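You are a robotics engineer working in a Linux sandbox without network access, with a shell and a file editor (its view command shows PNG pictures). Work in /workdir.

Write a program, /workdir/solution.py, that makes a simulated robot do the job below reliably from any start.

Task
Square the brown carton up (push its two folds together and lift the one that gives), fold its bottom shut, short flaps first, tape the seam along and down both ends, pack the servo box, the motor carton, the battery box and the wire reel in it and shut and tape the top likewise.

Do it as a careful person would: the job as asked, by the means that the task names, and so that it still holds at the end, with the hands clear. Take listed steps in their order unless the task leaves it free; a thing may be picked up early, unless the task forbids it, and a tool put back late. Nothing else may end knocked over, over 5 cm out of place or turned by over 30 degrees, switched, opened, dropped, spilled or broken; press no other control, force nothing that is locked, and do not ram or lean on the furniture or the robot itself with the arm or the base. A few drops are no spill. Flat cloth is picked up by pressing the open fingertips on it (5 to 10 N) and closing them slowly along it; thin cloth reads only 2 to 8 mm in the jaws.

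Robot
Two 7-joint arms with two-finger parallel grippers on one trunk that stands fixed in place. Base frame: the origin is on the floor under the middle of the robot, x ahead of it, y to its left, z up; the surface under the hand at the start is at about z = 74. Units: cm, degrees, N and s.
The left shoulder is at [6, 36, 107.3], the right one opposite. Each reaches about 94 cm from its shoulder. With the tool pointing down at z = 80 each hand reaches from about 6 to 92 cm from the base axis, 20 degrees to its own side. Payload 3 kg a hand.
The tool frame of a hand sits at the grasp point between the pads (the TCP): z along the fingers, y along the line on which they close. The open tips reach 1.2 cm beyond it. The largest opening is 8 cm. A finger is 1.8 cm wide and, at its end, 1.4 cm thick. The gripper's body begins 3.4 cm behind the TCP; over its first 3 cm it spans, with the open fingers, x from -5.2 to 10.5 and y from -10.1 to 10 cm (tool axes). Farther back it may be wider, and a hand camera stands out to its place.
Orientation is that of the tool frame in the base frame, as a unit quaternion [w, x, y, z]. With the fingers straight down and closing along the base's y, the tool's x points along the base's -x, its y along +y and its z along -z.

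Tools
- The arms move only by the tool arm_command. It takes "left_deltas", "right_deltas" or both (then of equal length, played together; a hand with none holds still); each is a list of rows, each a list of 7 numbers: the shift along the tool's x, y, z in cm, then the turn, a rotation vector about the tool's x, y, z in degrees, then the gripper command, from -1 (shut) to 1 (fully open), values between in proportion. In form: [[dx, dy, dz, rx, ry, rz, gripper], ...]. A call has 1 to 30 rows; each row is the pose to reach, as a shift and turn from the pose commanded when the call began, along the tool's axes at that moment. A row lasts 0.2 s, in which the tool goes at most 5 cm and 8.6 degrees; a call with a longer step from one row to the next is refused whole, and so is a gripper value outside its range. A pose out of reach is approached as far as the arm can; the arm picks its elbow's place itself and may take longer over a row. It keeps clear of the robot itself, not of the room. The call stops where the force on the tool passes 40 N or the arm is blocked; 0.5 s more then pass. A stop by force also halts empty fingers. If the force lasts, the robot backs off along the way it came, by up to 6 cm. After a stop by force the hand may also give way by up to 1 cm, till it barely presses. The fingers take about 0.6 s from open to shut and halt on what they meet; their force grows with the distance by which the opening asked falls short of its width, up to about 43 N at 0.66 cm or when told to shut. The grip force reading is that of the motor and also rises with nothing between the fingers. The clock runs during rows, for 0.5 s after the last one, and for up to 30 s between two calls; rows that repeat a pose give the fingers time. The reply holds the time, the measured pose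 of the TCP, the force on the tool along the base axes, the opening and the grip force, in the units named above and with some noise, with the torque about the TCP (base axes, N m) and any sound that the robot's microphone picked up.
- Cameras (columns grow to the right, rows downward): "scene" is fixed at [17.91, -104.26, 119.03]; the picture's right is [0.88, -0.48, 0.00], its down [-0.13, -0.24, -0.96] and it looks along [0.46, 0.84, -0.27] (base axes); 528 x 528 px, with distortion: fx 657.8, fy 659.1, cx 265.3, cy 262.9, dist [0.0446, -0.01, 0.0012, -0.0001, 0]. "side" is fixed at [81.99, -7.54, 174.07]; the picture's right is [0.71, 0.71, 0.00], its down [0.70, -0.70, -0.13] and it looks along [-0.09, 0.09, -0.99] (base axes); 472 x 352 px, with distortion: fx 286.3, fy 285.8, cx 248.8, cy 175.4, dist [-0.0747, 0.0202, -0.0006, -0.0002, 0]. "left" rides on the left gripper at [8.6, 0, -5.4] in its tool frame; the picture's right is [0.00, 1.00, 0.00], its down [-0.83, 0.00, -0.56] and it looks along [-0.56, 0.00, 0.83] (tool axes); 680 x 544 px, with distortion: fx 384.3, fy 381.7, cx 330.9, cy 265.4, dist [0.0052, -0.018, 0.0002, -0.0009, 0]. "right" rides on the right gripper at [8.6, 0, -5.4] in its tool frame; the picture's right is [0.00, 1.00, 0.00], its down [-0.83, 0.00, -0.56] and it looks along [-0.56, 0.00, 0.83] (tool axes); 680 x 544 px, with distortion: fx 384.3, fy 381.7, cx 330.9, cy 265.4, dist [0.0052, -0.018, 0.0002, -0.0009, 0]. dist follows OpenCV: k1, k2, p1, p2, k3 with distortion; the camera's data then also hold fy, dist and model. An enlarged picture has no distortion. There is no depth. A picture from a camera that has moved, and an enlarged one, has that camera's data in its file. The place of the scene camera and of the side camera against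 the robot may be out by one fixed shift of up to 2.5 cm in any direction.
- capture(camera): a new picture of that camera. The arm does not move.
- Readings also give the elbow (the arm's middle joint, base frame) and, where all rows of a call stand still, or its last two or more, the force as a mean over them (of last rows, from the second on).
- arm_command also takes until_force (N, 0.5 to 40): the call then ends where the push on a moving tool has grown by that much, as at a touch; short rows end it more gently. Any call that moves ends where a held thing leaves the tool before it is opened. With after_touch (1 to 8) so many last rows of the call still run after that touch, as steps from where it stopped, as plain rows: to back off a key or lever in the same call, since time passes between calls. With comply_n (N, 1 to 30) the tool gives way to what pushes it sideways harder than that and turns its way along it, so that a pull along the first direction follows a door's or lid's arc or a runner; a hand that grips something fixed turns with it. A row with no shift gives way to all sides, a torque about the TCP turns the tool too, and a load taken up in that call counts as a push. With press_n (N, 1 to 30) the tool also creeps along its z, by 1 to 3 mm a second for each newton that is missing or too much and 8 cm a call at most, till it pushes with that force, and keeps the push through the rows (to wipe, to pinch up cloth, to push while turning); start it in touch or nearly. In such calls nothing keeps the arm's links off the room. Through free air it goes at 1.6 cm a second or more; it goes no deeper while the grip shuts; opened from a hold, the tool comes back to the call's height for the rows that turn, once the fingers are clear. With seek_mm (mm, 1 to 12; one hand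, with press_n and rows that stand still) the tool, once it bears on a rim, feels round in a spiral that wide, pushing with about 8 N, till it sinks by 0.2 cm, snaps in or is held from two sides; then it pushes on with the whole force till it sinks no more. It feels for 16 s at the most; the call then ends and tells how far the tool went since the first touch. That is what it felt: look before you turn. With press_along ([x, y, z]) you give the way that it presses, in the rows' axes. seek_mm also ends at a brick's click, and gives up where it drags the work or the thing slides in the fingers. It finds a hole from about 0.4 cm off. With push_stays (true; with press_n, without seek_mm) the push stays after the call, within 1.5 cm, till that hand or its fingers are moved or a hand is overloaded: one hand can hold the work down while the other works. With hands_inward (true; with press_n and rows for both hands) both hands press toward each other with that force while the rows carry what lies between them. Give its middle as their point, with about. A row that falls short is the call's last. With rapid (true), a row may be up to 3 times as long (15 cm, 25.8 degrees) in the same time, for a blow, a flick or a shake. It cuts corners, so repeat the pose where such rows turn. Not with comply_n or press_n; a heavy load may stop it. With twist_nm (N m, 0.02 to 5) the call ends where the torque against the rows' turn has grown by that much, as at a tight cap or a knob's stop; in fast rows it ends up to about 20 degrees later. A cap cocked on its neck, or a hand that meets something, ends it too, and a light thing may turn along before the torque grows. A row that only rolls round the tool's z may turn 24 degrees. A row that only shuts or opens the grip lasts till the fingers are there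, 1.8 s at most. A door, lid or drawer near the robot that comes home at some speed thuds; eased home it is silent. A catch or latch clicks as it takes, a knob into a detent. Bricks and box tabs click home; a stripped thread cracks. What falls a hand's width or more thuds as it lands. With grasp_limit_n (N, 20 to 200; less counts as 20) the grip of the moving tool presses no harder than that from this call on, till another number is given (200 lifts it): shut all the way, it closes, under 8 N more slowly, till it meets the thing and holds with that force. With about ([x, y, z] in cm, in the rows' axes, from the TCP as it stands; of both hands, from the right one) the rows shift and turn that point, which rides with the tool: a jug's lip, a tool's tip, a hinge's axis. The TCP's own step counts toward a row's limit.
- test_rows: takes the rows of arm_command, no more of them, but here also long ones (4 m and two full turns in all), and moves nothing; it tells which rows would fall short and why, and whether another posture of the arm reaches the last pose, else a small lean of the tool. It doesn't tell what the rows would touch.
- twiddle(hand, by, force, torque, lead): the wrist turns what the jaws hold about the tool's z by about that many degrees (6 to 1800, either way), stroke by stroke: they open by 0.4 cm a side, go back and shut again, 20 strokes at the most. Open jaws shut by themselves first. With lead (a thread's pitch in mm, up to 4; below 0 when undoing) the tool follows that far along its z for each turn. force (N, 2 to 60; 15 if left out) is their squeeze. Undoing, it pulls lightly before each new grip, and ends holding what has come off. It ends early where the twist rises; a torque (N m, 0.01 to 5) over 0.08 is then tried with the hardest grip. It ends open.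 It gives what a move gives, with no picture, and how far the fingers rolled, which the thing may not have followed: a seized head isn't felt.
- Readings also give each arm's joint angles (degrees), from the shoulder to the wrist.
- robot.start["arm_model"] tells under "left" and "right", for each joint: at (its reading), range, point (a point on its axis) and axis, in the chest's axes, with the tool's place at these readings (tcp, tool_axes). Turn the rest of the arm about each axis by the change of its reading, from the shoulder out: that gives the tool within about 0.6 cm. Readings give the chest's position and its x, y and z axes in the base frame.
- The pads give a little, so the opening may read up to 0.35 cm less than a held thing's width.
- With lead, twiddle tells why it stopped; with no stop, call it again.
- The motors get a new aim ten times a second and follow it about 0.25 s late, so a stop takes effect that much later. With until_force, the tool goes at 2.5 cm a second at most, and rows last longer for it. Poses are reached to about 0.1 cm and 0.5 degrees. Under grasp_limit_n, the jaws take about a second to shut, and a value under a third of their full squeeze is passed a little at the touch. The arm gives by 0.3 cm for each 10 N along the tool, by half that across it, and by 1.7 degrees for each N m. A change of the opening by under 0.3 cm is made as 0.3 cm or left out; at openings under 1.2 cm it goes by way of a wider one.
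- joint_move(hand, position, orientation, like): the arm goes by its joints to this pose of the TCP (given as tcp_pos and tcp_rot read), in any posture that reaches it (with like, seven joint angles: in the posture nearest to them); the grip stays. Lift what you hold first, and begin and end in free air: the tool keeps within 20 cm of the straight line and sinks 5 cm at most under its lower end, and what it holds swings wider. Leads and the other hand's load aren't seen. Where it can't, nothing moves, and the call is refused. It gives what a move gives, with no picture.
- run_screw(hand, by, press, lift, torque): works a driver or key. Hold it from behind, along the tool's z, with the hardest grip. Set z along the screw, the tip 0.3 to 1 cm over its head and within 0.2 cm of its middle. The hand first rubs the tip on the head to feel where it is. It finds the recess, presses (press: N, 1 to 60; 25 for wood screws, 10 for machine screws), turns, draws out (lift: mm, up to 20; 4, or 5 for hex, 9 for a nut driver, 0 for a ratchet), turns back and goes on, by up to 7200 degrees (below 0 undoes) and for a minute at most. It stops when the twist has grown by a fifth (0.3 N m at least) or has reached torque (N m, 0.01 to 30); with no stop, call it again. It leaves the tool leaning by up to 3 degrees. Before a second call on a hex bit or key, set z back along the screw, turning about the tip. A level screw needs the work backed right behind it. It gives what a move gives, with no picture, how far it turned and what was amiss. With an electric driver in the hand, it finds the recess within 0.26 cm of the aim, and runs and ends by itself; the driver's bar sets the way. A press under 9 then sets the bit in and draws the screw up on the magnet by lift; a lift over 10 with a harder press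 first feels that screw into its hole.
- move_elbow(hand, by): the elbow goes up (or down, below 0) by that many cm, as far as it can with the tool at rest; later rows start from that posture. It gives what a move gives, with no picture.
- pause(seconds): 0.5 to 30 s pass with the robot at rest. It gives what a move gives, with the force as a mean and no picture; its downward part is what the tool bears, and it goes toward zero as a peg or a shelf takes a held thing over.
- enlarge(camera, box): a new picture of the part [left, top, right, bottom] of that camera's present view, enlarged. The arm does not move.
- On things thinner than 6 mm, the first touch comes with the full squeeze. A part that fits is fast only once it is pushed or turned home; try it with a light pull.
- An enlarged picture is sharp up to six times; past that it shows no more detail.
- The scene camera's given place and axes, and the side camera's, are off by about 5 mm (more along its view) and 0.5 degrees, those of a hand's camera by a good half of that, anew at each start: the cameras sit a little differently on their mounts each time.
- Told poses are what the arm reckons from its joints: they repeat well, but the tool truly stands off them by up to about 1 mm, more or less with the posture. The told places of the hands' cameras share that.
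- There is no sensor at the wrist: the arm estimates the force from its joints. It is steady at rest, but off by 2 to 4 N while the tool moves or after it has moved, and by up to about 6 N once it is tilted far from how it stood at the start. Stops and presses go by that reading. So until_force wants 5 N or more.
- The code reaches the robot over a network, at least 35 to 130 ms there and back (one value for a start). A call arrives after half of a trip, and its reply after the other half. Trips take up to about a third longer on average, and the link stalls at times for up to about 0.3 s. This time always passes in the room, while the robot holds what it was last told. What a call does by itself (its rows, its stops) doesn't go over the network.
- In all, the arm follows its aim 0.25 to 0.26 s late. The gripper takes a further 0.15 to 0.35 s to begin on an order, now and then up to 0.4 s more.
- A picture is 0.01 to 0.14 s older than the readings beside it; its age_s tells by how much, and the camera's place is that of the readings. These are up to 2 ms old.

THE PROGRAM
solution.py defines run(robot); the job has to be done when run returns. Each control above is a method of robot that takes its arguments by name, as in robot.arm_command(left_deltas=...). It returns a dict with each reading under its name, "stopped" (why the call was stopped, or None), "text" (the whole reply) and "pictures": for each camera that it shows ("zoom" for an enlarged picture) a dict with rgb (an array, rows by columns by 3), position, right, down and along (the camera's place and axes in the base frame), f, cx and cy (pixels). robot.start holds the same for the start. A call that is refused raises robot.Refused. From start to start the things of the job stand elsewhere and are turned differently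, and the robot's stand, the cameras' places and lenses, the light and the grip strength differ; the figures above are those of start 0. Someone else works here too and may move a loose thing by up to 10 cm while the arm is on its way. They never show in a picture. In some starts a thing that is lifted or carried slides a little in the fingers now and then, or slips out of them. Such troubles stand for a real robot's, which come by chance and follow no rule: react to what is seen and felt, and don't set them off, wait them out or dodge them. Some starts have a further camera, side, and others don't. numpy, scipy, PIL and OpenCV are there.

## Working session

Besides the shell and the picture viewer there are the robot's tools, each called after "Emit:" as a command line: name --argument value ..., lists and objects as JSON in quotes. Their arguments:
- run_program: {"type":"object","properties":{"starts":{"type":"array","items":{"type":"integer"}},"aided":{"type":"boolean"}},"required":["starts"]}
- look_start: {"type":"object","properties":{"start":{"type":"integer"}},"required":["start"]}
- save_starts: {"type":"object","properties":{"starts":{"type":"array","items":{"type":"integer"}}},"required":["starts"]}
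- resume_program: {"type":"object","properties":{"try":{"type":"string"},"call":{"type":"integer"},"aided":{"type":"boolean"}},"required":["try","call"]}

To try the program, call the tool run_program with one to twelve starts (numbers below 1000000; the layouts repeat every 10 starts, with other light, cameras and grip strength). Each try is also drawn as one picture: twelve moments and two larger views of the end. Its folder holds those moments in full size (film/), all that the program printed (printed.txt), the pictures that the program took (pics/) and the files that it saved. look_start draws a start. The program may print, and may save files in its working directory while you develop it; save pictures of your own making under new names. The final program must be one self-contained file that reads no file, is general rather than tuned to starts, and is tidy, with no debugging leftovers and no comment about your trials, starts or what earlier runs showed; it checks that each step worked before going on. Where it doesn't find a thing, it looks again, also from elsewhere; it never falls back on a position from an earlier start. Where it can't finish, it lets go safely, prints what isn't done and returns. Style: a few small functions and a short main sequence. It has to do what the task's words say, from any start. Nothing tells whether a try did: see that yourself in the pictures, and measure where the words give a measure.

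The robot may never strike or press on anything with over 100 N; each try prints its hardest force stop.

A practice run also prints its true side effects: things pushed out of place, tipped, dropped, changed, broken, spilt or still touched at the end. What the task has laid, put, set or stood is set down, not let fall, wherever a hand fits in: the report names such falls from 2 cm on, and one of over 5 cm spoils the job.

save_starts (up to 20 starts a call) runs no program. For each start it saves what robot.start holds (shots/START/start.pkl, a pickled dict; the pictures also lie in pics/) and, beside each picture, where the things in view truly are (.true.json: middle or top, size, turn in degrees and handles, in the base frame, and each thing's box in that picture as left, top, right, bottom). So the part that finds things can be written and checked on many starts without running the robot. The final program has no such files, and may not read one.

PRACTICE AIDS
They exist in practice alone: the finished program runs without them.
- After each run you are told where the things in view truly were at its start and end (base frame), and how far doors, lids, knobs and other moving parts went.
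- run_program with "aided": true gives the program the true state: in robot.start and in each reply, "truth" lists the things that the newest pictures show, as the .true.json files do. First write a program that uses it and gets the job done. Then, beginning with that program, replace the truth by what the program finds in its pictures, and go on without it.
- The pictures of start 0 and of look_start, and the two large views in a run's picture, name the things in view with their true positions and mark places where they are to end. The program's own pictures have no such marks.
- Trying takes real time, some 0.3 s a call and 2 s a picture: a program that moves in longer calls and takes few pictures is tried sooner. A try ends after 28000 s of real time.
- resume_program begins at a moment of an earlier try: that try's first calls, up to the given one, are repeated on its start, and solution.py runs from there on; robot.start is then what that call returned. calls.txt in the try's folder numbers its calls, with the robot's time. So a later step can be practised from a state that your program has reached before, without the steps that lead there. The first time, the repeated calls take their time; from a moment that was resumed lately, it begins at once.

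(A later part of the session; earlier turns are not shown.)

```bash
cd /workdir && sed -n 1,360p dev/main.py
```

```text
"""Squares up a flat carton, shuts and tapes its bottom, packs four parts and shuts and tapes its top.

Units are cm, degrees and N. Poses are 4 x 4 matrices. The carton's own frame has its origin in the
middle of the walls, x across the seam, y along the seam and z through the tube.
"""
from collections import namedtuple

import cv2
import numpy as np
from numpy.linalg import inv, norm
from scipy.optimize import minimize
from scipy.spatial.transform import Rotation

X, Y, Z = np.eye(3)
HANDS = ("left", "right")
SIDES = (1, -1)
TABLE = 74.0
TRIES = 3

LONG, SHORT, CARD, FLAP = 22.0, 15.0, 0.35, 7.5
SHORT_HINGE, LONG_HINGE = 4.65, 5.1
TOP = LONG_HINGE + CARD / 2
ON_FLAPS = LONG_HINGE + FLAP
WORK_X, WORK_YAW = 64.5, 70
LEFT_SHOULDER = np.array([6, 36, 107.3])
POSTURE = {"left": [20, 0, 0, 100, 10, 73, -56], "right": [9, -5, 0, 106, 11, 75, -68],
           "pinch": [20, 5, 30, 145, -110, 70, 70]}

TIP, TIP_EDGE, CAMERA = (0, 0, 1.2), (0.9, 0, 1.2), (8.6, 0, -5.4)
ROLLER, ROLLER_RADIUS, HANDLE = (14.15, -5.05, 0), 1.2, (-3.6, -1.85, 0)

# Hue range and range of colour strength, after white balance.
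COLOURS = {"card": (35, 90, 0.19, 0.6), "orange": (45, 80, 0.55, 9), "red": (-15, 25, 0.45, 9),
           "green": (130, 170, 0.25, 9), "blue": (-160, -100, 0.25, 9), "gun": (-15, 80, 0.6, 9)}

# The parts go in two stacks. edge: where a part's outer end lies across the carton; bed: the height it
# rests on; grip_tilt and tilt: how far the hand is tilted to take it and to set it down.
Part = namedtuple("Part", "name colour size edge bed grip_tilt tilt")
PARTS = [Part("servo box", "blue", (6.2, 4.4, 3.4), 7.3, 0.8, 10, 22),
         Part("motor carton", "green", (7.2, 4.0, 3.0), -7.4, 0.5, 18, 26),
         Part("battery box", "orange", (6.4, 3.6, 3.2), -6.8, 3.5, 10, 14),
         Part("wire reel", "red", (5.0, 5.0, 3.2), 6.5, 4.2, 10, 14)]


class Stuck(Exception):
    """A step did not work."""


def expect(fine, trouble):
    if not fine:
        raise Stuck(trouble)


# ---------------------------------------------------------------- geometry

def rot(axis, angle):
    return Rotation.from_rotvec(np.multiply(axis, angle), degrees=True).as_matrix()


def rotvec(matrix):
    return Rotation.from_matrix(matrix[:3, :3]).as_rotvec(degrees=True)


def down(yaw):
    """Fingers straight down; at yaw 0 the camera is on the robot's side and looks ahead."""
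    return rot(Z, yaw) @ np.diag([-1.0, 1.0, -1.0])


def pose(position=(0, 0, 0), turn=np.eye(3)):
    matrix = np.eye(4)
    matrix[:3, :3], matrix[:3, 3] = turn, position
    return matrix


def placed(position, turn, point):
    """The pose, turned so, whose own point lies at the position."""
    return pose(position - turn @ point, turn)


def raised(frame, height):
    return pose(height * Z) @ frame


def carried(frame, points):
    return np.asarray(points) @ frame[:3, :3].T + frame[:3, 3]


def blend(a, b, share):
    position = (1 - share) * a[:3, 3] + share * b[:3, 3]
    return pose(position, a[:3, :3] @ rot(rotvec(inv(a) @ b), share))


def apart(a, b):
    """Distance and angle between two poses."""
    return np.array([norm(a[:3, 3] - b[:3, 3]), norm(rotvec(inv(a) @ b))])


def yaw_of(frame):
    return np.degrees(np.arctan2(frame[1, 0], frame[0, 0]))


# ---------------------------------------------------------------- arms

class Arms:
    """Keeps track of the commanded poses and turns way points into rows."""

    def __init__(self, robot):
        self.robot, self.now, self.sounds = robot, dict(robot.start), []
        self.aim = {hand: self.tcp(hand) for hand in HANDS}
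        self.gap = dict.fromkeys(HANDS, 8.0)

    def call(self, control, **arguments):
        try:
            reply = getattr(self.robot, control)(**arguments)
        except self.robot.Refused as refusal:
            raise Stuck(f"{control} was refused: {refusal}")
        self.now.update(reply)
        self.sounds += str(reply.get("heard", "")).split(", ")
        return reply

    def tcp(self, hand):
        turn = Rotation.from_quat(np.roll(self.now[hand + "_tcp_rot"], -1))
        return pose(self.now[hand + "_tcp_pos"], turn.as_matrix())

    def force(self, hand):
        return np.array(self.now[hand + "_force"])

    def opening(self, hand):
        return self.now[hand + "_finger_gap"]

    def view(self, hand):
        return View(self.call("capture", camera=hand)["pictures"][hand])

    def follow(self, hands, way, gap=None, step=4.0, turn=7.5, **options):
        """Takes the hands along a way: for each point of it, one pose a hand. Tells whether a touch ended it."""
        rows, start = [], [self.aim[hand] for hand in hands]
        for goal, opening in zip(way, np.broadcast_to(gap, len(way))):
            count = int(max(np.max(apart(a, b) / (step, turn)) for a, b in zip(start, goal))) + 1
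            rows += [[blend(a, b, (i + 1) / count) for a, b in zip(start, goal)] + [opening] for i in range(count)]
            start = goal
        return any(self.play(hands, rows[i:i + 30], options) for i in range(0, len(rows), 30))

    def play(self, hands, rows, options):
        deltas = {hand + "_deltas": [] for hand in hands}
        for *goals, opening in rows:
            for hand, goal in zip(hands, goals):
                self.gap[hand] = self.gap[hand] if opening is None else opening
                shift = inv(self.aim[hand]) @ goal
                deltas[hand + "_deltas"].append(np.r_[shift[:3, 3], rotvec(shift), self.gap[hand] / 4 - 1].tolist())
        reply = self.call("arm_command", **deltas, **options)
        cut_short = reply["stopped"] or "out of reach" in reply["text"]
        for hand, goal in zip(hands, rows[-1]):
            distance = apart(goal, self.tcp(hand))[0]
            astray = distance > 0.3 + 0.08 * norm(self.force(hand))
            self.aim[hand] = self.tcp(hand) if cut_short or astray else goal
        if reply["stopped"]:
            expect("until_force" in options, reply["stopped"])
            return True
        expect(all(apart(goal, self.aim[hand])[0] < 2 for hand, goal in zip(hands, rows[-1])), "a pose is out of reach")
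        return False

    def both(self, *way, **options):
        return self.follow(HANDS, way, **options)

    def move(self, hand, *way, **options):
        return self.follow([hand], [[goal] for goal in way], **options)

    def grip(self, hand, gap, **options):
        self.move(hand, self.aim[hand], gap=gap, **options)

    def settle(self, hand, goal, posture):
        """Goes to the goal by the joints, to end in a known posture."""
        quaternion = np.roll(Rotation.from_matrix(goal[:3, :3]).as_quat(), 1)
        self.call("joint_move", hand=hand, position=goal[:3, 3].tolist(), orientation=quaternion.tolist(), like=posture)
        self.aim[hand] = goal


# ---------------------------------------------------------------- seeing

class View:
    """A picture of a hand camera, white-balanced and split into hue and colour strength."""

    def __init__(self, picture):
        lens = np.array([[picture["f"], 0, picture["cx"]], [0, picture.get("fy", picture["f"]), picture["cy"]], [0, 0, 1]])
        rgb = cv2.undistort(picture["rgb"], lens, np.array(picture.get("dist", np.zeros(5))))
        red, green, blue = cv2.split(np.log(cv2.GaussianBlur(np.float32(rgb), (0, 0), 1) + 8))
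        tint = red - green + 1j * (green - blue)
        grey = abs(tint) < 0.22
        tint -= np.median(tint.real[grey]) + 1j * np.median(tint.imag[grey])
        self.hue, self.strength = np.angle(tint, deg=True), abs(tint)
        self.white = green > min(np.median(green[grey]) + 0.4, np.log(250))
        self.eye = np.array(picture["position"])
        self.matrix = lens @ np.array([picture["right"], picture["down"], picture["along"]])

    def mask(self, colour):
        low, high, weak, strong = COLOURS[colour]
        return (low < self.hue) & (self.hue < high) & (weak < self.strength) & (self.strength < strong)

    def evidence(self, colour):
        """1 where the colour shows, 0 on what may hide it or be printed on it, -1 elsewhere."""
        unsure = self.strength > 0.3 if colour == "card" else self.white
        return np.where(self.mask(colour), 1, np.where(unsure, 0, -1)).astype(np.float32)

    def pixels(self, points):
        rays = (points - self.eye) @ self.matrix.T
        return rays[..., :2] / np.maximum(rays[..., 2:], 1)

    def outline(self, solids):
        """The pixels that these convex solids cover."""
        image = np.zeros(self.hue.shape, np.uint8)
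        for solid in solids:
            cv2.fillConvexPoly(image, cv2.convexHull(np.int32(16 * self.pixels(solid))), 1, shift=4)
        return image

    def blob(self, colour, spot, radius):
        """The points, at the height of the spot, of the largest patch of the colour around it."""
        mask = cv2.morphologyEx(np.uint8(self.mask(colour)), cv2.MORPH_OPEN, np.ones((5, 5)))
        _, labels = cv2.connectedComponents(cv2.dilate(mask, np.ones((11, 11))))
        rays = np.column_stack([columns, rows, np.ones_like(rows)]) @ inv(self.matrix).T
        points = self.eye + rays * (spot[2] - self.eye[2]) / np.minimum(rays[:, 2:], -1e-3)
        near = norm(points - spot, axis=1) < radius
        labels = labels[rows, columns]
        return points[near & (labels == np.bincount(labels[near], minlength=1).argmax())]


def fit(views, colour, shape, guesses, steps):
    """Finds the numbers for which shape(*numbers) covers the colour best. Returns them and the overlap, 0 to 1."""
    evidence = [view.evidence(colour) for view in views]
    smooth = [cv2.GaussianBlur(image, (0, 0), 1.5) for image in evidence]

    def misfit(scaled):
        solids = shape(*scaled * steps)
        return -sum(cv2.sumElems(image * view.outline(solids))[0] for view, image in zip(views, smooth))

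    best = min(np.divide(guesses, steps), key=misfit)
    for size in (2, -0.5):
        simplex = best + size * np.eye(len(steps) + 1, len(steps), -1)
        best = minimize(misfit, best, method="Nelder-Mead",
                        options={"initial_simplex": simplex, "xatol": 0.03, "fatol": np.inf}).x
    shared = either = 1
    for view, image in zip(views, evidence):
        inside = view.outline(shape(*best * steps))
        around = cv2.dilate(inside, np.ones((31, 31))) > inside
        shared += np.sum((image > 0) & (inside > 0))
        either += np.sum((image != 0) & (inside > 0)) + np.sum((image > 0) & around)
    return best * steps, shared / (either + 200)


def block(size, middle=(0, 0, 0)):
    return middle + np.array([(x, y, z) for x in SIDES for y in SIDES for z in SIDES]) * size / 2


def drum(size, middle=(0, 0, 0)):
    ring = np.exp(2j * np.pi * np.arange(24) / 24)
    return middle + np.array([(p.real, p.imag, z) for p in ring for z in SIDES]) * size / 2


def carton_shape(corner, lower, upper):
    """The carton's twelve panels. lower and upper tell how far the short and the long flaps are folded in."""
    along, across = LONG / 2 * Y, SHORT / 2 * rot(Z, corner - 90) @ X
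    panels = []
    for middle, half, hinge, kind in ((along, across, SHORT_HINGE, 0), (across, along, LONG_HINGE, 1)):
        out = np.cross(half, Z) / norm(half) * (1 if kind else -1)
        low, high = np.radians([lower[kind], upper[kind]])
        profile = middle + np.array([-hinge * Z - FLAP * (np.cos(low) * Z + np.sin(low) * out), -hinge * Z,
                                     hinge * Z, hinge * Z + FLAP * (np.cos(high) * Z - np.sin(high) * out)])
        for i, inset in enumerate((0.3, 0, 0.3)):
            edge = half * (1 - inset / norm(half))
            panel = (profile[i:i + 2, None] + [edge, -edge, edge + CARD * out, CARD * out - edge]).reshape(8, 3)
            panels += [panel, panel * (-1, -1, 1)]
    return np.array(panels)


def viewpoint(target, yaw, distance, tilt):
    """A hand pose whose camera has the target in the clear upper part of its picture."""
    return placed(target, down(yaw) @ rot(Y, tilt), CAMERA + distance * rot(Y, -21) @ Z)


# ---------------------------------------------------------------- finding

Carton = namedtuple("Carton", "frame corner shorts longs views")


def rest(arms, place):
    """Takes the hands to where their cameras see the place from both sides."""
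    homes = [viewpoint(place + 8 * Z, -75 * side, 51, -12) for side in SIDES]
    if any(apart(home, arms.aim[hand]).max() > 0.01 for hand, home in zip(HANDS, homes)):
        arms.both(homes, gap=8)
        for hand, home in zip(HANDS, homes):
            arms.settle(hand, home, POSTURE[hand])


def find_carton(arms, place, shape, guesses, steps):
    """Fits shape(x, y, ...) to the carton; where it does not fit, looks again from elsewhere."""
    for shift in (0, 10, -10):
        spot = place + shift * Y
        rest(arms, spot)
        views = [arms.view(hand) for hand in HANDS]
        points = np.vstack([view.blob("card", spot + 6 * Z, 32) for view in views])
        if len(points) > 5000:
            x, y, _ = points.mean(axis=0)
            numbers, overlap = fit(views, "card", shape, [(x, y, *guess) for guess in guesses], (1, 1, *steps))
            if overlap > 0.88:
                return numbers, views
    raise Stuck("the carton is not seen lying or standing as it should")


def find_lying(arms, place):
    """The carton on a long wall, flat or open. Its frame here lies on the table under its middle, x ahead."""
    def shape(x, y, yaw, corner):
        height = TABLE + CARD + SHORT / 2 * abs(np.sin(np.radians(corner)))
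        return carried(pose((x, y, height), rot(Z, yaw) @ rot(Y, -90)), carton_shape(corner, (0, 0), (0, 0)))

    guesses = [(yaw, corner) for yaw in range(-30, 31, 15) for corner in (3, 45, 90)]
    (x, y, yaw, corner), views = find_carton(arms, place, shape, guesses, (3, 4))
    return Carton(pose((x, y, TABLE), rot(Z, yaw)), corner, 0, 0, views)


def find_standing(arms, place, height):
    """The carton upright with its middle at that height: on its open flaps, or on its shut bottom."""
    lower = (0, 0) if height == ON_FLAPS else (90, 90)

    def shape(x, y, yaw, corner, *upper):
        frame = pose((x, y, TABLE + height), rot(Z, yaw))
        return carried(frame, carton_shape(corner, lower, np.clip(upper, -120, 90)))

    flaps = [(0, 0), (90, 0), (90, 50), (90, 88), (0, -70), (90, -70)]
    guesses = [(WORK_YAW + yaw, 90, *upper) for yaw in (-20, 0, 20) for upper in flaps]
    (x, y, yaw, corner, shorts, longs), views = find_carton(arms, place, shape, guesses, (3, 3, 8, 8))
    return Carton(pose((x, y, TABLE + height), rot(Z, yaw + (corner - 90) / 2)), corner, shorts, longs, views)


def find_thing(arms, hand, name, colour, solids, spots, distance):
    """Searches round the spots, at their height, in turn and takes a last look from right above the thing."""
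    yaw = -75 if hand == "left" else 75
    for spot in np.array(spots):
        def shape(x, y, turn):
            return [carried(pose((x, y, spot[2]), rot(Z, turn)), solid) for solid in solids]

        for height in (45, distance, distance, distance):
            arms.move(hand, viewpoint(spot, yaw, height, 17), gap=8)
            view = arms.view(hand)
            points = view.blob(colour, spot, height / 2)
            if len(points) < 100:
                break
            x, y, _ = points.mean(axis=0)
            (x, y, turn), overlap = fit([view], colour, shape, [(x, y, a) for a in range(-180, 180, 15)], (0.5, 0.5, 5))
            if height == distance and overlap > 0.5 and norm((x, y) - spot[:2]) < 2.5:
                return pose((x, y, spot[2]), rot(Z, turn))
            spot = np.array([x, y, spot[2]])
    raise Stuck(f"the {name} is not found")


def find_gun(arms):
    solids = [block((13, 2.1, 3.1), (-8.8, -1.85, 0)), drum((10.7, 10.7, 4.8), (3.7, 0.85, 0))]
    spots = [(x, y, TABLE + 2.9) for x, y in ((72, -38), (66, -55), (72, -22))]
    return find_thing(arms, "right", "tape gun", "gun", solids, spots, 32)
```

```bash
cd /workdir && sed -n 360,700p dev/main.py
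```

```text
def part_solid(part):
    return (drum if part.name == "wire reel" else block)(part.size)


def find_part(arms, part):
    spots = [(x, y, TABLE + 0.4 + part.size[2] / 2) for x, y in ((74, 32), (62, 42), (72, 12), (62, 18))]
    return find_thing(arms, "left", part.name, part.colour, [part_solid(part)], spots, 22)


def choose_place(arms):
    """A spot on the table midway between the tape gun and the parts."""
    right = carried(find_gun(arms), (3.7, 0.85, 0))[1] + 5.5
    left = min(find_part(arms, part)[1, 3] for part in PARTS) - 7
    return np.array([WORK_X, np.clip((left + right) / 2, -14, 0), TABLE])


# ---------------------------------------------------------------- squaring the carton up

def bring(arms, place):
    """Slides the flat carton to the place under the fingertips of both hands."""
    def hands(frame, lift):
        return [frame @ placed((-3, y, z + lift), down(0), TIP) for y, z in ((13.5, 0.55), (-13.5, 0.8))]

    carton = find_lying(arms, place)
    if carton.corner > 15 or all(apart(carton.frame, pose(place)) < (2, 5)):
        return True
    arms.both(hands(carton.frame, 12), hands(carton.frame, 2), gap=4)
    arms.both(*[hands(blend(carton.frame, pose(place), share), 0) for share in np.linspace(0, 1, 6)], step=0.6)
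    arms.both(hands(pose(place), 12))


def on_folds(frame, corner, squeeze, rock=None, lift=None):
    """Both hands with a fingertip's edge in the two folds, when the carton is open by that corner angle.

    The carton is rocked up about the lower crease between the folds and drawn to the right as it opens.
    """
    rock = np.interp(corner, (30, 90, 145), (0, 30, 42)) if rock is None else rock
    lift = np.interp(corner, (8, 30), (0.05, 0.8)) if lift is None else lift
    crease = np.array([0, np.interp(corner, (20, 75), (SHORT / 2, 0)) - LONG / 2, CARD + lift])
    left, right = crease + LONG * rot(X, rock) @ Y, crease - SHORT * rot(X, rock - corner) @ Y
    inward = squeeze * (right - left) / norm(right - left)
    left_tilt = np.interp(corner - rock, (10, 45, 60, 103), (12, 25, 38, 75))
    right_tilt = np.interp(corner, (10, 60), (20, 35))
    return [frame @ placed(left + inward, rot(X, -left_tilt) @ down(90), TIP_EDGE),
            frame @ placed(right - inward, rot(X, right_tilt) @ down(-90), TIP_EDGE)]


def square_up(arms, place):
    """Pushes the two folds together, lifts the right one and bends the creases past square until they stay."""
    def opened(corners):
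        return [on_folds(frame, corner, np.interp(corner, (10, 30, 90), (0.9, 0.55, 0.35))) for corner in corners]

    carton = find_lying(arms, place)
    if abs(carton.corner - 90) < 15:
        return True
    expect(carton.corner < 15, "the carton is half open")
    frame = carton.frame
    beside = on_folds(frame, 2, -1.2)
    arms.both([raised(hand, 12) for hand in beside], [raised(hand, 2) for hand in beside], gap=4)
    arms.both(beside, step=1.5)
    arms.both(*opened([2]), step=0.3)
    arms.both(*opened(np.linspace(2, 132, 23)[1:]), step=1)
    arms.call("pause", seconds=15)
    way_back = zip(np.interp(range(11), (0, 5, 10), (105, 105, 88)), np.interp(range(11), (0, 5, 10), (33, 15, 6)))
    arms.both(*opened(np.linspace(132, 105, 6)[1:]), *[on_folds(frame, a, 0.3, rock, 0.2) for a, rock in way_back], step=0.8)
    left, right = arms.aim["left"], arms.aim["right"]
    clear = [pose(frame[:3, :3] @ (0, 2.5, 0)) @ left, pose(frame[:3, :3] @ (0, -2, 1.5)) @ right]
    arms.both(clear, step=0.6)
    arms.both([pose(clear[0][:3, 3] + (0, 3, 26), down(60)), pose(clear[1][:3, 3] + (0, -3, 14), down(-60))])


def stand_up(arms, place):
    """Pinches the upper long flap and stands the tube on its top flaps."""
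    tube = find_lying(arms, place)
    lean = SHORT / 2 * rot(X, tube.corner - 90) @ Z
    lying = tube.frame @ pose((0, 0, CARD + lean[2]), rot(Y, -90))
    pinch = pose((lean[2] + CARD / 2, -lean[1], 10.4), down(90))
    upright = pose(place + ON_FLAPS * Z)
    turned = upright @ pose(turn=rot(Z, WORK_YAW - 180))
    start = lying @ pinch
    arms.move("left", pose((56, 30, TABLE + 40), down(-45)))
    arms.settle("right", raised(start @ pose(-7 * Z), 15), POSTURE["pinch"])
    arms.move("right", start @ pose(-6 * Z), gap=4)
    arms.move("right", start, step=2)
    arms.grip("right", 0, grasp_limit_n=200)
    expect(0.05 < arms.opening("right") < 0.8, "the flap is not in the fingers")
    shares = np.linspace(0, 1, 9)
    arms.move("right", raised(start, 2),
              *[raised(blend(lying, upright, s), 7 * np.sin(np.pi * (0.85 * s + 0.1)) + 2 * s) @ pinch for s in shares],
              *[raised(blend(upright, turned, s), 2) @ pinch for s in shares], step=2, turn=6)
    arms.move("right", turned @ pinch, step=0.5)
    arms.grip("right", 4)
    arms.move("right", raised(arms.aim["right"], 9))
    find_standing(arms, place, ON_FLAPS)
    return True


# ---------------------------------------------------------------- folding

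def on_flap(out, angle, radius, off):
    """A point at that radius on the upper flap that faces out, folded in by the angle, and so far off its outside."""
    half, hinge = (LONG / 2, SHORT_HINGE) if out[1] else (SHORT / 2, LONG_HINGE)
    sine, cosine = np.sin(np.radians(angle)), np.cos(np.radians(angle))
    return out * (half + CARD / 2 - radius * sine + off * cosine) + Z * (hinge + radius * cosine + off * sine)


def fold_shorts(arms, place, height):
    """One finger of each hand bends a short flap far in, so that it springs back to level."""
    def gap(angle):
        return np.interp(angle, (-15, 60), (2, 8))

    def hands(angle, radius, lift=0):
        tilt = np.interp(angle, (30, 70), (0, 8))
        return [carton.frame @ placed(on_flap(side * Y, angle, radius, 0.95) + lift * Z,
                                      rot(X, -side * tilt) @ down(90 + 90 * side), (0, gap(angle) / 2 + 0.7, 0.5))
                for side in SIDES]

    carton = find_standing(arms, place, height)
    if carton.shorts > 20:
        return True
    angles = np.linspace(-15, 148, 17)
    arms.both(hands(-15, 5.5, 8), hands(-15, 5.5), gap=2)
    arms.both(*[hands(a, np.interp(a, (40, 110, 148), (5.5, 4.2, 3.6))) for a in angles], gap=gap(angles), step=1.2)
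    arms.call("pause", seconds=5)
    arms.both(*[hands(a, 3.6) for a in np.linspace(148, 70, 5)], hands(70, 3.6, 10), step=2)


def at_longs(frame, point, tilt):
    """Both hands, cameras outward and tilted so, with their fingertips at the point and at its mirror image."""
    return [frame @ placed(np.multiply(point, (side, 1, 1)), rot(Y, side * tilt) @ down(90 + 90 * side), (0, 0, 0.3))
            for side in SIDES]


def fold_longs(arms, place, height):
    """Folds both long flaps down and holds them there, so that they spring back only to a low roof."""
    def hands(angle, radius, shift=0):
        return at_longs(carton.frame, on_flap(X, angle, radius, 1.2) + shift, np.interp(angle, (0, 70), (8, 28)))

    carton = find_standing(arms, place, height)
    if carton.longs > 30:
        return True
    if carton.longs < -15:
        arms.both(at_longs(carton.frame, (19, 0, 16), 28), at_longs(carton.frame, (17.5, 0, 6), 28), gap=5)
        arms.both(at_longs(carton.frame, (14.8, 0, 5.6), 28), at_longs(carton.frame, (12.6, 0, 9), 22), step=1.2)
    else:
        arms.both(hands(-12, 6, 8 * Z), hands(-12, 6), gap=5)
    arms.both(*[hands(a, np.interp(a, (30, 80), (6, 4.6))) for a in np.linspace(-12, 93, 13)], step=1.2)
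    arms.call("pause", seconds=8)
    arms.both(*[hands(a, 4.6) for a in (70, 50, 30)], hands(20, 4.6, 8 * (X + Z)), step=2)


def spread_longs(arms, place):
    """Bends the long top flaps outward, so that a hand can go down into the carton."""
    def hands(angle, radius, lift=0):
        return at_longs(carton.frame, on_flap(X, angle, radius, -1.2) + lift * Z, np.interp(angle, (-90, 0), (-5, 12)))

    carton = find_standing(arms, place, TOP)
    if carton.longs < -55:
        return True
    arms.both(hands(8, 6.3, 9), gap=5)
    arms.both(hands(8, 6.3), step=2)
    arms.both(*[hands(a, np.interp(a, (-80, -20), (5.5, 6.3))) for a in np.linspace(8, -116, 15)], step=1.2)
    arms.call("pause", seconds=5)
    arms.both(*[hands(a, 5.5) for a in (-90, -65, -40)], hands(-40, 5.5, 10), step=2)


def turn_over(arms, place):
    """Takes the carton by its long walls between the fingertips of both hands and rolls it onto its bottom."""
    def hands(frame, tilt, across, lift=0):
        edge = 0.9 * np.sign(tilt)
        return [raised(frame @ placed((side * across, 0, -edge - 1), np.column_stack([-Z, -side * Y, -side * X])
                                      @ rot(Y, -tilt), (edge, 0, 1.2)), lift) for side in SIDES]

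    def rolled(share):
        aloft = blend(raised(start, 6.5), pose(place + (ON_FLAPS + 6.5) * Z, rot(Z, WORK_YAW)), share)
        return hands(aloft @ pose(turn=rot(X, 180 * share)), 26 * share - 13, 7.2)

    start = find_standing(arms, place, ON_FLAPS).frame
    end = pose(place + TOP * Z, rot(Z, WORK_YAW) @ rot(X, 180))
    arms.both(hands(start, -60, 20, 14), hands(start, -28, 11), hands(start, -13, 9.3), gap=8)
    arms.both(hands(start, -13, 7.2), step=0.5)
    arms.both(rolled(0), step=1.5)
    arms.both(*[rolled(share) for share in np.linspace(0, 1, 25)])
    arms.both(hands(end, 13, 7.2, 1.7), step=1.5)
    arms.both(hands(end, 13, 7.2), step=0.5)
    arms.both(hands(end, 13, 10, 0.2), step=1)
    arms.both(hands(end, 60, 18, 19), [pose(place + (-4, 22 * side, 36), down(0)) for side in SIDES])
    find_standing(arms, place, TOP)
    return True


# ---------------------------------------------------------------- taping

def with_roller(frame, along, height, lean):
    """The right hand's pose that has the gun's roller over the seam's line, so high above the carton's top."""
    turn = rot(X, -lean) @ np.column_stack([-Z, -Y, -X])
    return frame @ placed((0, along, TOP + height), turn, ROLLER) @ pose(HANDLE, down(0))


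def feel_wall(arms, frame, side, height, lean):
    """Creeps up to an end wall until the roller presses on it. Returns where along the seam that is."""
    free = None
    for along in side * (LONG / 2 + CARD + ROLLER_RADIUS - np.arange(-1.2, 2.1, 0.3)):
        arms.move("right", with_roller(frame, along, height, lean), step=0.5)
        push = side * arms.force("right") @ frame[:3, 1]
        free = push if free is None else min(free, push)
        if push - free > 4.5:
            return along
    raise Stuck("the roller does not meet the end wall")


def lay_tape(arms, frame):
    """Runs the gun up the far end, along the seam and down the near end, while the left hand holds the flaps."""
    def run_gun(*way, **options):
        arms.move("right", *[with_roller(frame, *point) for point in way], **options)

    def on_seam(height):
        return frame @ placed((0, 5, TOP + height), rot(X, -20) @ down(-90), TIP_EDGE)

    def on_side(across, height):
        return frame @ placed((across, 0, TOP + height), rot(Y, 40) @ down(180), TIP_EDGE)

    arms.move("left", on_seam(10), on_seam(5), gap=6)
    arms.move("left", on_seam(-0.5), step=1)
    run_gun((-14.5, -4.55, -22), step=2)
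    far = feel_wall(arms, frame, -1, -4.55, -22)
    run_gun((far, -1.5, -22), (far - 0.3, 0, -22), (far + 0.2, 1.1, -22), (-10, 0.9, -22), (-7, 0.8, -22), step=0.5)
    arms.move("left", on_seam(5), blend(on_seam(6), on_side(12, 6), 0.6), on_side(10, 5), on_side(5.5, 2))
    arms.move("left", on_side(5.5, -0.6), step=1)
    run_gun((-2, 0.8, -12), (11, 0.8, -8), (14.2, 0.8, 0), step=1)
    run_gun((14.2, 0.3, 60), (14.2, -1.6, 62), step=1, turn=5)
    near = feel_wall(arms, frame, 1, -1.6, 62)
    run_gun((near, -4.15, 62), step=0.5)
    run_gun((near + 0.2, -4.15, 38), step=0.5, turn=3)
    run_gun((16, -4, 40), step=1)
    arms.move("left", on_side(5.5, 5), on_side(20, 10))


def tape(arms, place, height):
    frame = find_standing(arms, place, height).frame
    hold = find_gun(arms) @ pose(HANDLE, down(0))
    arms.move("right", raised(hold, 14), raised(hold, 5), gap=6)
    expect(not arms.move("right", hold, until_force=15), "the way to the gun's handle is blocked")
    arms.grip("right", 0, grasp_limit_n=200)
    expect(abs(arms.opening("right") - 2.2) < 0.5, "the gun's handle is not in the fingers")
    over_far, over_near = with_roller(frame, -16, 3, -10), with_roller(frame, 16, 3, 10)
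    lifted, upended = pose((-2, 0, 14)) @ hold, pose((64, -38, TABLE + 34), with_roller(frame, 0, 0, 0)[:3, :3])
    arms.move("right", lifted, step=2)
    arms.move("right", upended, over_far @ pose(-15 * Z), over_far)
    lay_tape(arms, frame)
    arms.move("right", over_near, pose(-22 * Y) @ over_near, upended, lifted, raised(hold, 2))
    arms.move("right", raised(hold, 0.1), step=0.5)
    arms.grip("right", 6)
    arms.move("right", raised(hold, 15))
    find_standing(arms, place, height)
    return True


# ---------------------------------------------------------------- packing

def grasp_pose(part, frame):
    """The left hand's pose on a part, across its width, leaning outward where it would not reach otherwise."""
    out = (frame[:3, 3] - LEFT_SHOULDER) * (1, 1, 0)
    bearing = np.degrees(np.arctan2(out[1], out[0]))
    yaw = -90 if part.name == "wire reel" else (yaw_of(frame) - bearing + 185) % 180 - 185
    turn = down(bearing + yaw) @ rot(Y, part.grip_tilt)
    for _ in range(25):
        if norm(out - 21 * turn[:, 2] * (1, 1, 0)) > 75:
            turn = rot(np.cross(out, Z) / norm(out), 1) @ turn
    return pose(frame[:3, 3] + (part.size[2] / 2 - 0.3) * Z, turn)


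def held_solid(arms, part, pitch):
    """The part's corners in the frame of the left hand, as its camera sees them."""
    def in_hand(x, z, pitch):
        return carried(pose((x, 0, z), rot(Y, pitch)), part_solid(part))

    depth = part.size[2] / 2 - 0.3
    guess = (*(depth * rot(Y, pitch) @ Z)[::2], pitch)
    tool = arms.tcp("left")
    numbers, overlap = fit([arms.view("left")], part.colour, lambda *n: [carried(tool, in_hand(*n))], [guess], (0.3, 0.3, 3))
    expect(overlap > 0.5, f"the {part.name} is not seen in the fingers")
    return in_hand(*guess)


def pack(arms, place, part):
    carton = find_standing(arms, place, TOP)
    side = np.sign(part.edge)
    spot = carried(carton.frame, (part.edge - side * part.size[0] / 2, 0, part.bed + part.size[2] - TOP))
    if any(len(view.blob(part.colour, spot, 6)) > 150 for view in carton.views):
        return True
    grasp = grasp_pose(part, find_part(arms, part))
    arms.move("left", raised(grasp, 12), raised(grasp, 4), gap=part.size[1] + 2.2)
    expect(not arms.move("left", grasp, until_force=10), f"the way to the {part.name} is blocked")
    arms.grip("left", 0, grasp_limit_n=20)
    expect(arms.opening("left") > 2.5, f"the {part.name} is not in the fingers")
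    arms.move("left", raised(grasp, 10))
    solid = held_solid(arms, part, -np.degrees(np.arcsin(grasp[2, 0])))
    turn = down(90 + 90 * side) @ rot(Y, part.tilt)
    corners = solid @ turn.T
    bed = carton.frame @ pose((part.edge - side * np.max(side * corners[:, 0]), 0, part.bed - TOP - corners[:, 2].min()), turn)

    def off_bed(outward, height):
        return pose(carton.frame[:3, :3] @ (side * outward, 0, height)) @ bed

    aside = pose(carton.frame[:3, 3] + (-4, 26, 20), down(-60))
    arms.move("left", aside, off_bed(-2, 18))
    expect(not arms.move("left", off_bed(-1.5, 4.8), off_bed(0.3, 4.5), off_bed(0, 4), until_force=10), "the way in is blocked")
    arms.move("left", off_bed(0, -0.6), until_force=7)
    arms.grip("left", arms.opening("left") + 1.5)
    arms.move("left", off_bed(-1, 5), off_bed(-2, 18), step=2)


# ---------------------------------------------------------------- the job

def run(robot):
    arms = Arms(robot)
    place = choose_place(arms)
    steps = [("bring the carton within reach", bring), ("square the carton up", square_up), ("stand it bottom up", stand_up),
             ("fold the short bottom flaps", fold_shorts, ON_FLAPS), ("fold the long bottom flaps", fold_longs, ON_FLAPS),
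             ("tape the bottom", tape, ON_FLAPS), ("turn the carton over", turn_over), ("spread the long top flaps", spread_longs),
             *[(f"pack the {part.name}", pack, part) for part in PARTS],
             ("fold the short top flaps", fold_shorts, TOP), ("fold the long top flaps", fold_longs, TOP),
             ("tape the top", tape, TOP)]
    for name, step, *details in steps:
        print("==", name)
        for _ in range(TRIES):
            if step(arms, place, *details):
                break
        else:
            raise Stuck(name)
```

```bash
cd /workdir && cat dev/f2.py && cat dev/harness.py dev/mk.sh dev/emu.py dev/kin.py dev/mont.py
```

```text
"""kinematic dry run of dev/main.py with clearance checks: f2.py LAYOUT [verbose]"""
import sys, json, glob, pickle, inspect
sys.path.insert(0,'/workdir/dev')
import numpy as np, kin
from kin import fk, jac, err, LIM
src=open('/workdir/dev/main.py').read()
for a in sys.argv[3:]:
    o,n=a.split('=>'); assert o in src,o; src=src.replace(o,n)
exec(compile(src,'main','exec'))
np.set_printoptions(precision=1,suppress=True,linewidth=200)
S=int(sys.argv[1]); V=int(sys.argv[2]) if len(sys.argv)>2 else 0
GUNS=[(76.7,-40.8,-14),(70.7,-36.1,4),(74.7,-38,7),(73.1,-32,2),(73.5,-27.1,3),(72.1,-34,0),(84.1,-39.3,-17),(71.8,-39.1,0),(77.7,-36.6,-11),(69.1,-43.7,-6)]
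T={}
for f in glob.glob(f'/workdir/shots/{S}/pics/*.true.json')+glob.glob(f'/workdir/shots/{S+10}/pics/*.true.json'):
    d=json.load(open(f)); T.update({t['name']:t for t in (d if isinstance(d,list) else d['things'])})
FR={p.name:pose(T[p.name]['centre'],rot(Z,T[p.name]['yaw'])) for p in PARTS}
G=pose((*GUNS[S][:2],76.9),rot(Z,GUNS[S][2]))
tc=np.mean([F[:3,3] for F in FR.values()],0)
TRAY=pose((tc[0],tc[1],74.6),rot(Z,T['wire reel']['yaw']))
def sbox(F,size):
    I=inv(F)
    def f(P):
        q=np.abs(carried(I,P))-np.array(size)/2; return norm(np.maximum(q,0),axis=1)+np.minimum(q.max(1),0)
    return f
def scyl(F,r,h):
    I=inv(F)
    def f(P):
        p=carried(I,P); q=np.column_stack([norm(p[:,:2],axis=1)-r,np.abs(p[:,2])-h/2]); return norm(np.maximum(q,0),axis=1)+np.minimum(q.max(1),0)
    return f
OBS={'table':sbox(pose((85,0,72.5)),(68,150,3)),'wall':lambda P:57-P[:,1],'tray':sbox(TRAY,(20,24,1.2)),
     'handle':sbox(G@pose((-8.8,-1.85,0)),(13,2.1,3.1)),'roll':scyl(G@pose((3.7,.85,.25)),5.35,5.3),
     'board':sbox(pose((99,-10,86),rot(Y,27)),(.5,50,27)),**{p.name:sbox(FR[p.name],p.size) for p in PARTS}}
def grid(x,y,z,n=(3,3,3)): return np.array([(a,b,c) for a in np.linspace(*x,n[0]) for b in np.linspace(*y,n[1]) for c in np.linspace(*z,n[2])])
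BODY=np.vstack([grid((-2,2),(-10.1,10.1),(-3.6,-3.6),(2,11,1)),grid((-2.6,2.6),(-10.1,10.1),(-10,-10),(2,11,1)),grid((-5.2,-2.9),(-3,3),(-8.3,-4.7),(2,3,2)),grid((7.5,11),(-1.4,1.4),(-8.5,-5),(2,2,2))])
def cloud(h,q,gap):
    Tt,pts,ax=fk(h,q)
    fing=np.vstack([grid((-.9,.9),(s*gap/2,s*(gap/2+1.6)),(-1,1.1),(2,2,2)) for s in (1,-1)])
    P=[carried(Tt,BODY),carried(Tt,[(0,0,z) for z in np.linspace(-14,-26,5)]),np.linspace(pts[3],pts[5],8),np.linspace(pts[5],pts[6],3)]
    R=np.concatenate([np.zeros(len(P[0])),np.full(5,4.6),np.full(8,6.),np.full(3,5.5)])
    return np.vstack(P),R,carried(Tt,fing),pts
def follow_ik(h,q,Gl):
    q=np.array(q,float)
    for i in range(30):
        Tt,pts,ax=fk(h,q); J=jac(Tt,pts,ax); e=err(Tt,Gl)
        if np.abs(e).max()<2e-4 and i: break
        e=e*min(1,.05/max(np.abs(e).max(),1e-9))
        q=np.clip(q+np.degrees(J.T@np.linalg.solve(J@J.T+1e-4*np.eye(6),e)),LIM[:,0],LIM[:,1])
    return q
def where():
    f=[x for x in inspect.stack() if x.filename=='main' and x.function not in ('call','play','follow','both','move','grip','<genexpr>','settle','run_gun')][0]
    return f'{f.function}:{f.lineno}'
class Fake:
    class Refused(Exception): pass
    def __init__(s):
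        s.start=pickle.load(open(f'/workdir/shots/{S}/start.pkl','rb'))
        s.q={h:np.array(s.start[h+'_joint angles'],float) for h in HANDS}; s.gap={h:8. for h in HANDS}; s.t=0
        s.cmd={h:fk(h,s.q[h])[0] for h in HANDS}; s.start=s.read()
    def read(s):
        r=dict(stopped=None,text='',time_s=s.t,pictures={})
        for h in HANDS:
            Tt=s.cmd[h]; q=Rotation.from_matrix(Tt[:3,:3]).as_quat()
            r.update({h+'_tcp_pos':Tt[:3,3],h+'_tcp_rot':q[[3,0,1,2]],h+'_force':np.zeros(3),h+'_finger_gap':s.gap[h]})
        return r
    def arm_command(s,**kw):
        hs=[h for h in HANDS if h+'_deltas' in kw]; base=dict(s.cmd); bad={}
        def flag(k,v,lim,info=''):
            if v<lim and v<bad.get(k,(99,))[0]: bad[k]=(round(float(v),1),info)
        w=where()
        for i in range(len(kw[hs[0]+'_deltas'])):
            for h in hs:
                r=kw[h+'_deltas'][i]; s.cmd[h]=base[h]@pose(r[:3],rot(r[3:6],1)); s.q[h]=follow_ik(h,s.q[h],s.cmd[h]); s.gap[h]=(r[6]+1)*4
            C={h:cloud(h,s.q[h],s.gap[h]) for h in HANDS}
            for h in hs:
                P,R,F,pts=C[h]; d=apart(fk(h,s.q[h])[0],s.cmd[h])
                flag(h[0]+' LIMIT',kin.margin(s.q[h]),4,s.q[h].round()); flag(h[0]+' MISS',-(d[0]+d[1]/5),-.3); flag(h[0]+' J6',s.q[h][5],8)
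                for n,f in OBS.items():
                    flag(f'{h[0]} {n}',(f(P)-R).min(),1.2 if n not in('wall','board') else 3,int(np.argmin(f(P)-R)))
                    if n!='table' and not w.startswith(('tape','pack','take','pick','put')): flag(f'{h[0]} finger {n}',f(F).min(),1)
            a,b=C['left'],C['right']
            flag('arms',(norm(a[0][:,None]-b[0][None],axis=2)-a[1][:,None]-b[1][None]).min(),3)
        if bad or V>1: print('   ',w,*[f'{k} {v[0]} {v[1]};' for k,v in bad.items()],*([f'{h[0]}{s.cmd[h][:3,3]} q{s.q[h].round()}' for h in hs] if V else []))
        s.t+=.2*(i+1)+.5
        return s.read()
    def joint_move(s,hand,position,orientation,like=None):
        Gl=pose(position,Rotation.from_quat(np.array(orientation)[[1,2,3,0]]).as_matrix())
        q0=s.q[hand]; s.q[hand],e,_=kin.ik(hand,Gl,like,200); s.cmd[hand]=Gl; s.t+=2
        if V>1 or e>.3: print('    settle',hand,q0.round(),s.q[hand].round(),round(e,1))
        return s.read()
    def pause(s,seconds): s.t+=seconds; return s.read()
t=T['brown carton']; FLAT=pose((*t['centre'][:2],74),rot(Z,t['yaw']+90))@pose(-7.5*Y)
ly=[0]
def find_lying(arms,place):
    rest(arms,place); ly[0]+=1
    return Carton(FLAT if ly[0]==1 else pose(place),2 if ly[0]<4 else 88,0,0,[])
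STATE={'shorts':0,'longs':0}
class FV:
    def blob(s,*a): return [0]*1000 if STATE.get('in') else []
def find_standing(arms,place,height):
    rest(arms,place); return Carton(pose(place+height*Z,rot(Z,WORK_YAW)),90,STATE['shorts'],STATE['longs'],[FV()])
def find_thing(arms,hand,name,colour,solids,spots,distance):
    F=G if hand=='right' else FR[name]; yaw=-75 if hand=='left' else 75
    arms.move(hand,viewpoint(np.array(spots[0]),yaw,45,17),gap=8); arms.move(hand,viewpoint(F[:3,3],yaw,distance,17)); return F
def held_solid(arms,part,pitch):
    d=(part.size[2]/2-.3)*rot(Y,pitch)@Z; OBS.pop(part.name,0); return carried(pose(d,rot(Y,pitch)),part_solid(part))
def feel_wall(arms,frame,side,height,lean):
    arms.move('right',with_roller(frame,side*11.7,height,lean)); return side*11.7
def expect(a,b): pass
arms=Arms(Fake()); place=choose_place(arms); print('LAYOUT',S,'place',place)
for step,args,state in [(bring,(),{}),(bring,(),{}),(square_up,(),{}),(stand_up,(),{}),(fold_shorts,(ON_FLAPS,),{}),(fold_longs,(ON_FLAPS,),{}),(tape,(ON_FLAPS,),{}),(turn_over,(),{}),(spread_longs,(),{}),
    *[(pack,(p,),{}) for p in PARTS],(fold_shorts,(TOP,),{'longs':-70}),(fold_longs,(TOP,),{}),(tape,(TOP,),{})]:
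    STATE.update(state); step(arms,place,*args)
print('time',round(arms.robot.t))

class Recorder:
    def __init__(s, robot, old):
        s._r = robot; s._old = old; s._log = [old[0] if old else ('start', {}, robot.start)]
        s.start = s._log[0][2]; s.Refused = robot.Refused; s._out = sys.stdout
        if len(old) > 1: sys.stdout = open('replayed.txt', 'w')
    def __getattr__(s, name):
        def f(**kw):
            i = len(s._log)
            if i < len(s._old):
                n, k, r = s._old[i]
                assert n == name, ('replay differs', i, n, name)
                if name == 'arm_command':
                    for key in ('left_deltas', 'right_deltas'):
                        if (key in k) != (key in kw) or key in k and np.abs(np.array(k[key][-1])-kw[key][-1]).max() > .3: print('replay rows differ at', i, file=s._out)
                if i == len(s._old)-1: sys.stdout = s._out
            else:
                try: r = getattr(s._r, name)(**kw)
                except s.Refused as e: r = ('refused', str(e))
            s._log.append((name, kw, r))
            if isinstance(r, tuple): raise s.Refused(r[1])
            return r
        return f
_run = run
def run(robot):
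    old = pickle.load(open(f'../{RESUME[0]}/log.pkl', 'rb'))[:RESUME[1]+1] if RESUME else []
    rec = Recorder(robot, old)
    try: _run(rec)
    finally:
        sys.stdout = rec._out
        pickle.dump(rec._log, open('log.pkl', 'wb'))
#!/bin/bash
cd /workdir
R=None; [ -n "$2" ] && R="('$2', $3)"
{ cat ${LIB:-dev/lib.py} $1; echo "RESUME = $R"; cat dev/harness.py; } > solution.py
python3 -m py_compile solution.py
import sys; sys.path.insert(0,'/workdir/dev')
from lib import *
import kin
from kin import fk, jac, err, LIM
def follow(h, q, G, W=None, gain=0., q0=None):
    q = np.array(q, float)
    for i in range(30):
        T, pts, ax = fk(h, q); J = jac(T, pts, ax); e = err(T, G)
        if np.abs(e).max() < 2e-4 and i: break
        e = e*min(1, .05/max(np.abs(e).max(), 1e-9))
        Wi = np.eye(7) if W is None else np.diag(W)
        dq = Wi@J.T@np.linalg.solve(J@Wi@J.T+1e-4*np.eye(6), e)
        if i == 0 and gain:
            N = np.linalg.svd(J)[2][-1]; dq += N*(N@np.radians(q0-q))*gain
        q = np.clip(q+np.degrees(dq), LIM[:, 0], LIM[:, 1])
    return q
def segments(log):
    last = log[0][2]
    for i, (n, k, r) in enumerate(log[1:], 1):
        if isinstance(r, dict) and 'left_tcp_pos' in r:
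            if n == 'arm_command':
                for h in HANDS:
                    if h+'_deltas' in k: yield i, h, last[h+'_joint angles'], k[h+'_deltas'], r[h+'_joint angles']
            last = r

def path(h, q, way, step=3, turn=6):
    out=[]; T=fk(h,q)[0]
    for G in way:
        k=int(max(1,np.ceil(np.max(np.divide(apart(T,G),(step,turn))))))
        for j in range(k): q=follow(h,q,blend(T,G,(j+1)/k))
        T=G; F,pts,_=fk(h,q); out.append((q,pts[3],apart(F,G)[0]+apart(F,G)[1]/5))
    return out
def show(h,q,way):
    for (q,e,d),G in zip(path(h,q,way),way): print('   ',G[:3,3].round(),q.round(),'elbow',e.round(),'MISS %.1f'%d if d>.3 else '')
    return q
def fam(h,G,n=40):
    f=kin.family(h,G,n); f.sort(key=lambda f:-kin.margin(f[0])); seen=[]
    for q,pts in f:
        if q[1]>-20 and all(np.abs(q-s).max()>35 for s in seen) and len(seen)<4: seen.append(q); print('    ',q.round(),pts[3].round(), round(kin.margin(q)))
import numpy as np, pickle
from scipy.spatial.transform import Rotation as Rot
M = pickle.load(open('/workdir/shots/0/start.pkl', 'rb'))['arm_model']
CH = np.array([0, 0, 107.3])
def fk(h, q):
    m = M[h]; R = np.eye(3); p = np.zeros(3); pts = []; ax = []
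    for a, c, d in zip(np.array(m['axis']), np.array(m['point']), np.radians(np.array(q)-m['at'])):
        a = a/np.linalg.norm(a); pts.append(R@c+p+CH); ax.append(R@a)
        K = np.array([[0, -a[2], a[1]], [a[2], 0, -a[0]], [-a[1], a[0], 0]])
        r = np.eye(3)+np.sin(d)*K+(1-np.cos(d))*K@K
        p = R@(c-r@c)+p; R = R@r
    T = np.eye(4); T[:3, :3] = R@Rot.from_matrix(np.array(m['tool_axes']).T).as_matrix(); T[:3, 3] = R@m['tcp']+p+CH
    return T, np.array(pts), np.array(ax)
def jac(T, pts, ax): return np.vstack([np.cross(ax, T[:3, 3]-pts).T/100, ax.T])
def err(T, G): return np.r_[(G[:3, 3]-T[:3, 3])/100, Rot.from_matrix(G[:3, :3]@T[:3, :3].T).as_rotvec()]
LIM = np.array(M['right']['range'], float)
def ik(h, G, q, n=60, null=None):
    q = np.array(q, float)
    for i in range(n):
        T, pts, ax = fk(h, q); J = jac(T, pts, ax); e = err(T, G)
        if np.abs(e).max() < 1e-4 and (null is None or i > n-10): break
        s = np.abs(e).max(); e = e*min(1, .08/max(s, 1e-9))
        dq = J.T@np.linalg.solve(J@J.T+1e-4*np.eye(6), e)
        if null is not None and i < n-10:
            N = np.linalg.svd(J)[2][-1]; dq = dq+N*np.clip(N@np.radians(null(q)), -.05, .05)
        q = np.clip(q+np.degrees(dq), LIM[:, 0], LIM[:, 1])
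    T, pts, ax = fk(h, q); e = err(T, G)
    return q, np.linalg.norm(e[:3])*100+np.degrees(np.linalg.norm(e[3:]))/5, pts
def family(h, G, tries=60, seed=0):
    rs = np.random.RandomState(seed); out = []
    for _ in range(tries):
        q0 = np.array([0, 30, 0, 90, 0, 70, -45])+rs.randn(7)*[40, 25, 50, 20, 60, 30, 90]
        q, e, pts = ik(h, G, np.clip(q0, LIM[:, 0], LIM[:, 1]), 120)
        if e < .2: out.append((q, pts))
    return out
def margin(q): return min((q-LIM[:, 0]).min(), (LIM[:, 1]-q).min())
import sys
from PIL import Image
out=sys.argv[1]; cols=int(sys.argv[2]); w=int(sys.argv[3]); fs=sys.argv[4:]
ims=[Image.open(f).convert('RGB') for f in fs]
ims=[im.resize((w,int(im.height*w/im.width)),Image.LANCZOS) for im in ims]
h=max(im.height for im in ims)
W=Image.new('RGB',(w*cols,h*((len(ims)+cols-1)//cols)))
for i,im in enumerate(ims): W.paste(im,((i%cols)*w,(i//cols)*h))
W.save(out)
```

```bash
cd /workdir && ls runs | tail -8 && ls runs/032* && head -c 1500 runs/032*/calls.txt; echo; python3 - <<'E'
import json,glob
for s in range(10):
    seen={}
    for f in sorted(glob.glob(f'shots/{s}/pics/*.true.json')):
        d=json.load(open(f))
        things=d if isinstance(d,list) else d.get('things',d)
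        for t in things:
            seen[t['name']]=t
    print(s, ' | '.join(f"{k[:14]} {[round(v) for v in (t.get('middle') or t.get('top'))[:2]]} {t.get('turn', t.get('turn_deg'))}" for k,t in seen.items()))
E
```

```text
029_start7
030_start7
031_start7
032_start7
033_start7
034_start7
035_start7
036_start7
calls.txt
f0.pkl
f0.png
f1.pkl
f1.png
f2.pkl
f2.png
f3.pkl
f3.png
f4.pkl
f4.png
f5.pkl
f5.png
film
film.png
gun.pkl
gun.png
l0.pkl
l0.png
l1.pkl
l1.png
log.pkl
long.pkl
long.png
p0b.pkl
p0b.png
p0c.pkl
p0c.png
p1b.pkl
p1b.png
p1c.pkl
p1c.png
p2b.pkl
p2b.png
p2c.pkl
p2c.png
p3b.pkl
p3b.png
p3c.pkl
p3c.png
pics
printed.txt
replayed.txt
s0.pkl
s0.png
s1.pkl
s1.png
s2.pkl
s2.png
short.pkl
short.png
solution.py
stood.pkl
stood.png
t1_12.6.pkl
t1_12.6.png
t1_5.28.pkl
t1_5.28.png
t7_12.6.pkl
t7_12.6.png
t7_5.28.pkl
t7_5.28.png
t8_12.6.pkl
t8_12.6.png
t8_5.28.pkl
t8_5.28.png
1 3.3 s arm_command
2 4.2 s arm_command
3 5.6 s arm_command
4 8.1 s arm_command
5 9.0 s arm_command
6 9.1 s capture
7 10.4 s arm_command
8 11.3 s arm_command
9 13.3 s arm_command
10 17.2 s arm_command
11 17.3 s capture
12 21.9 s arm_command
13 21.9 s capture
14 37.5 s pause
15 42.2 s arm_command
16 42.3 s capture
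17 45.0 s arm_command
18 45.1 s capture
19 46.6 s arm_command
20 46.7 s capture
21 49.6 s arm_command
22 49.6 s capture
23 54.8 s arm_command
24 58.9 s arm_command
25 60.1 s arm_command
26 61.2 s arm_command
27 61.3 s capture
28 66.0 s arm_command
29 70.9 s arm_command
30 72.3 s arm_command
31 73.4 s arm_command
32 74.5 s arm_command
33 74.6 s capture
34 77.2 s arm_command
35 78.8 s joint_move
36 78.8 s capture
37 82.3 s arm_command
38 86.3 s arm_command
39 86.4 s capture
40 92.2 s pause
41 94.5 s arm_command
42 94.6 s capture
43 97.0 s arm_command
44 99.9 s arm_command
45 100.0 s capture
46 108.8 s pause
47 111.1 s arm_command
48 111.2 s capture
49 113.5 s arm_command
50 113.6 s capture
51 115.3 s arm_command
52 115.4 s capture
53 118.0 s arm_command
54 119.2 s arm_command
55 120.5 s arm_command
56 122.7 s arm_command
57 128.8 s arm_command
58 131.6 s arm_command
59 133.3 s arm_command
60 134.9 s arm_command
61 136.4 s arm_command
62 136.4 s capture
63 136.5 s capture
64 136.6 s enlarge
65 138.7 s arm_command
66 142.9 s arm_command
67 146.8 s arm_command
68 146.9 s capture
69 148.0 s arm_command
70 154.4 s arm_command
71 159.3 s arm_command
72 162.3 s arm_command
73Traceback (most recent call last):
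  File "<stdin>", line 9, in <module>
  File "<stdin>", line 9, in <genexpr>
TypeError: 'NoneType' object is not subscriptable
```

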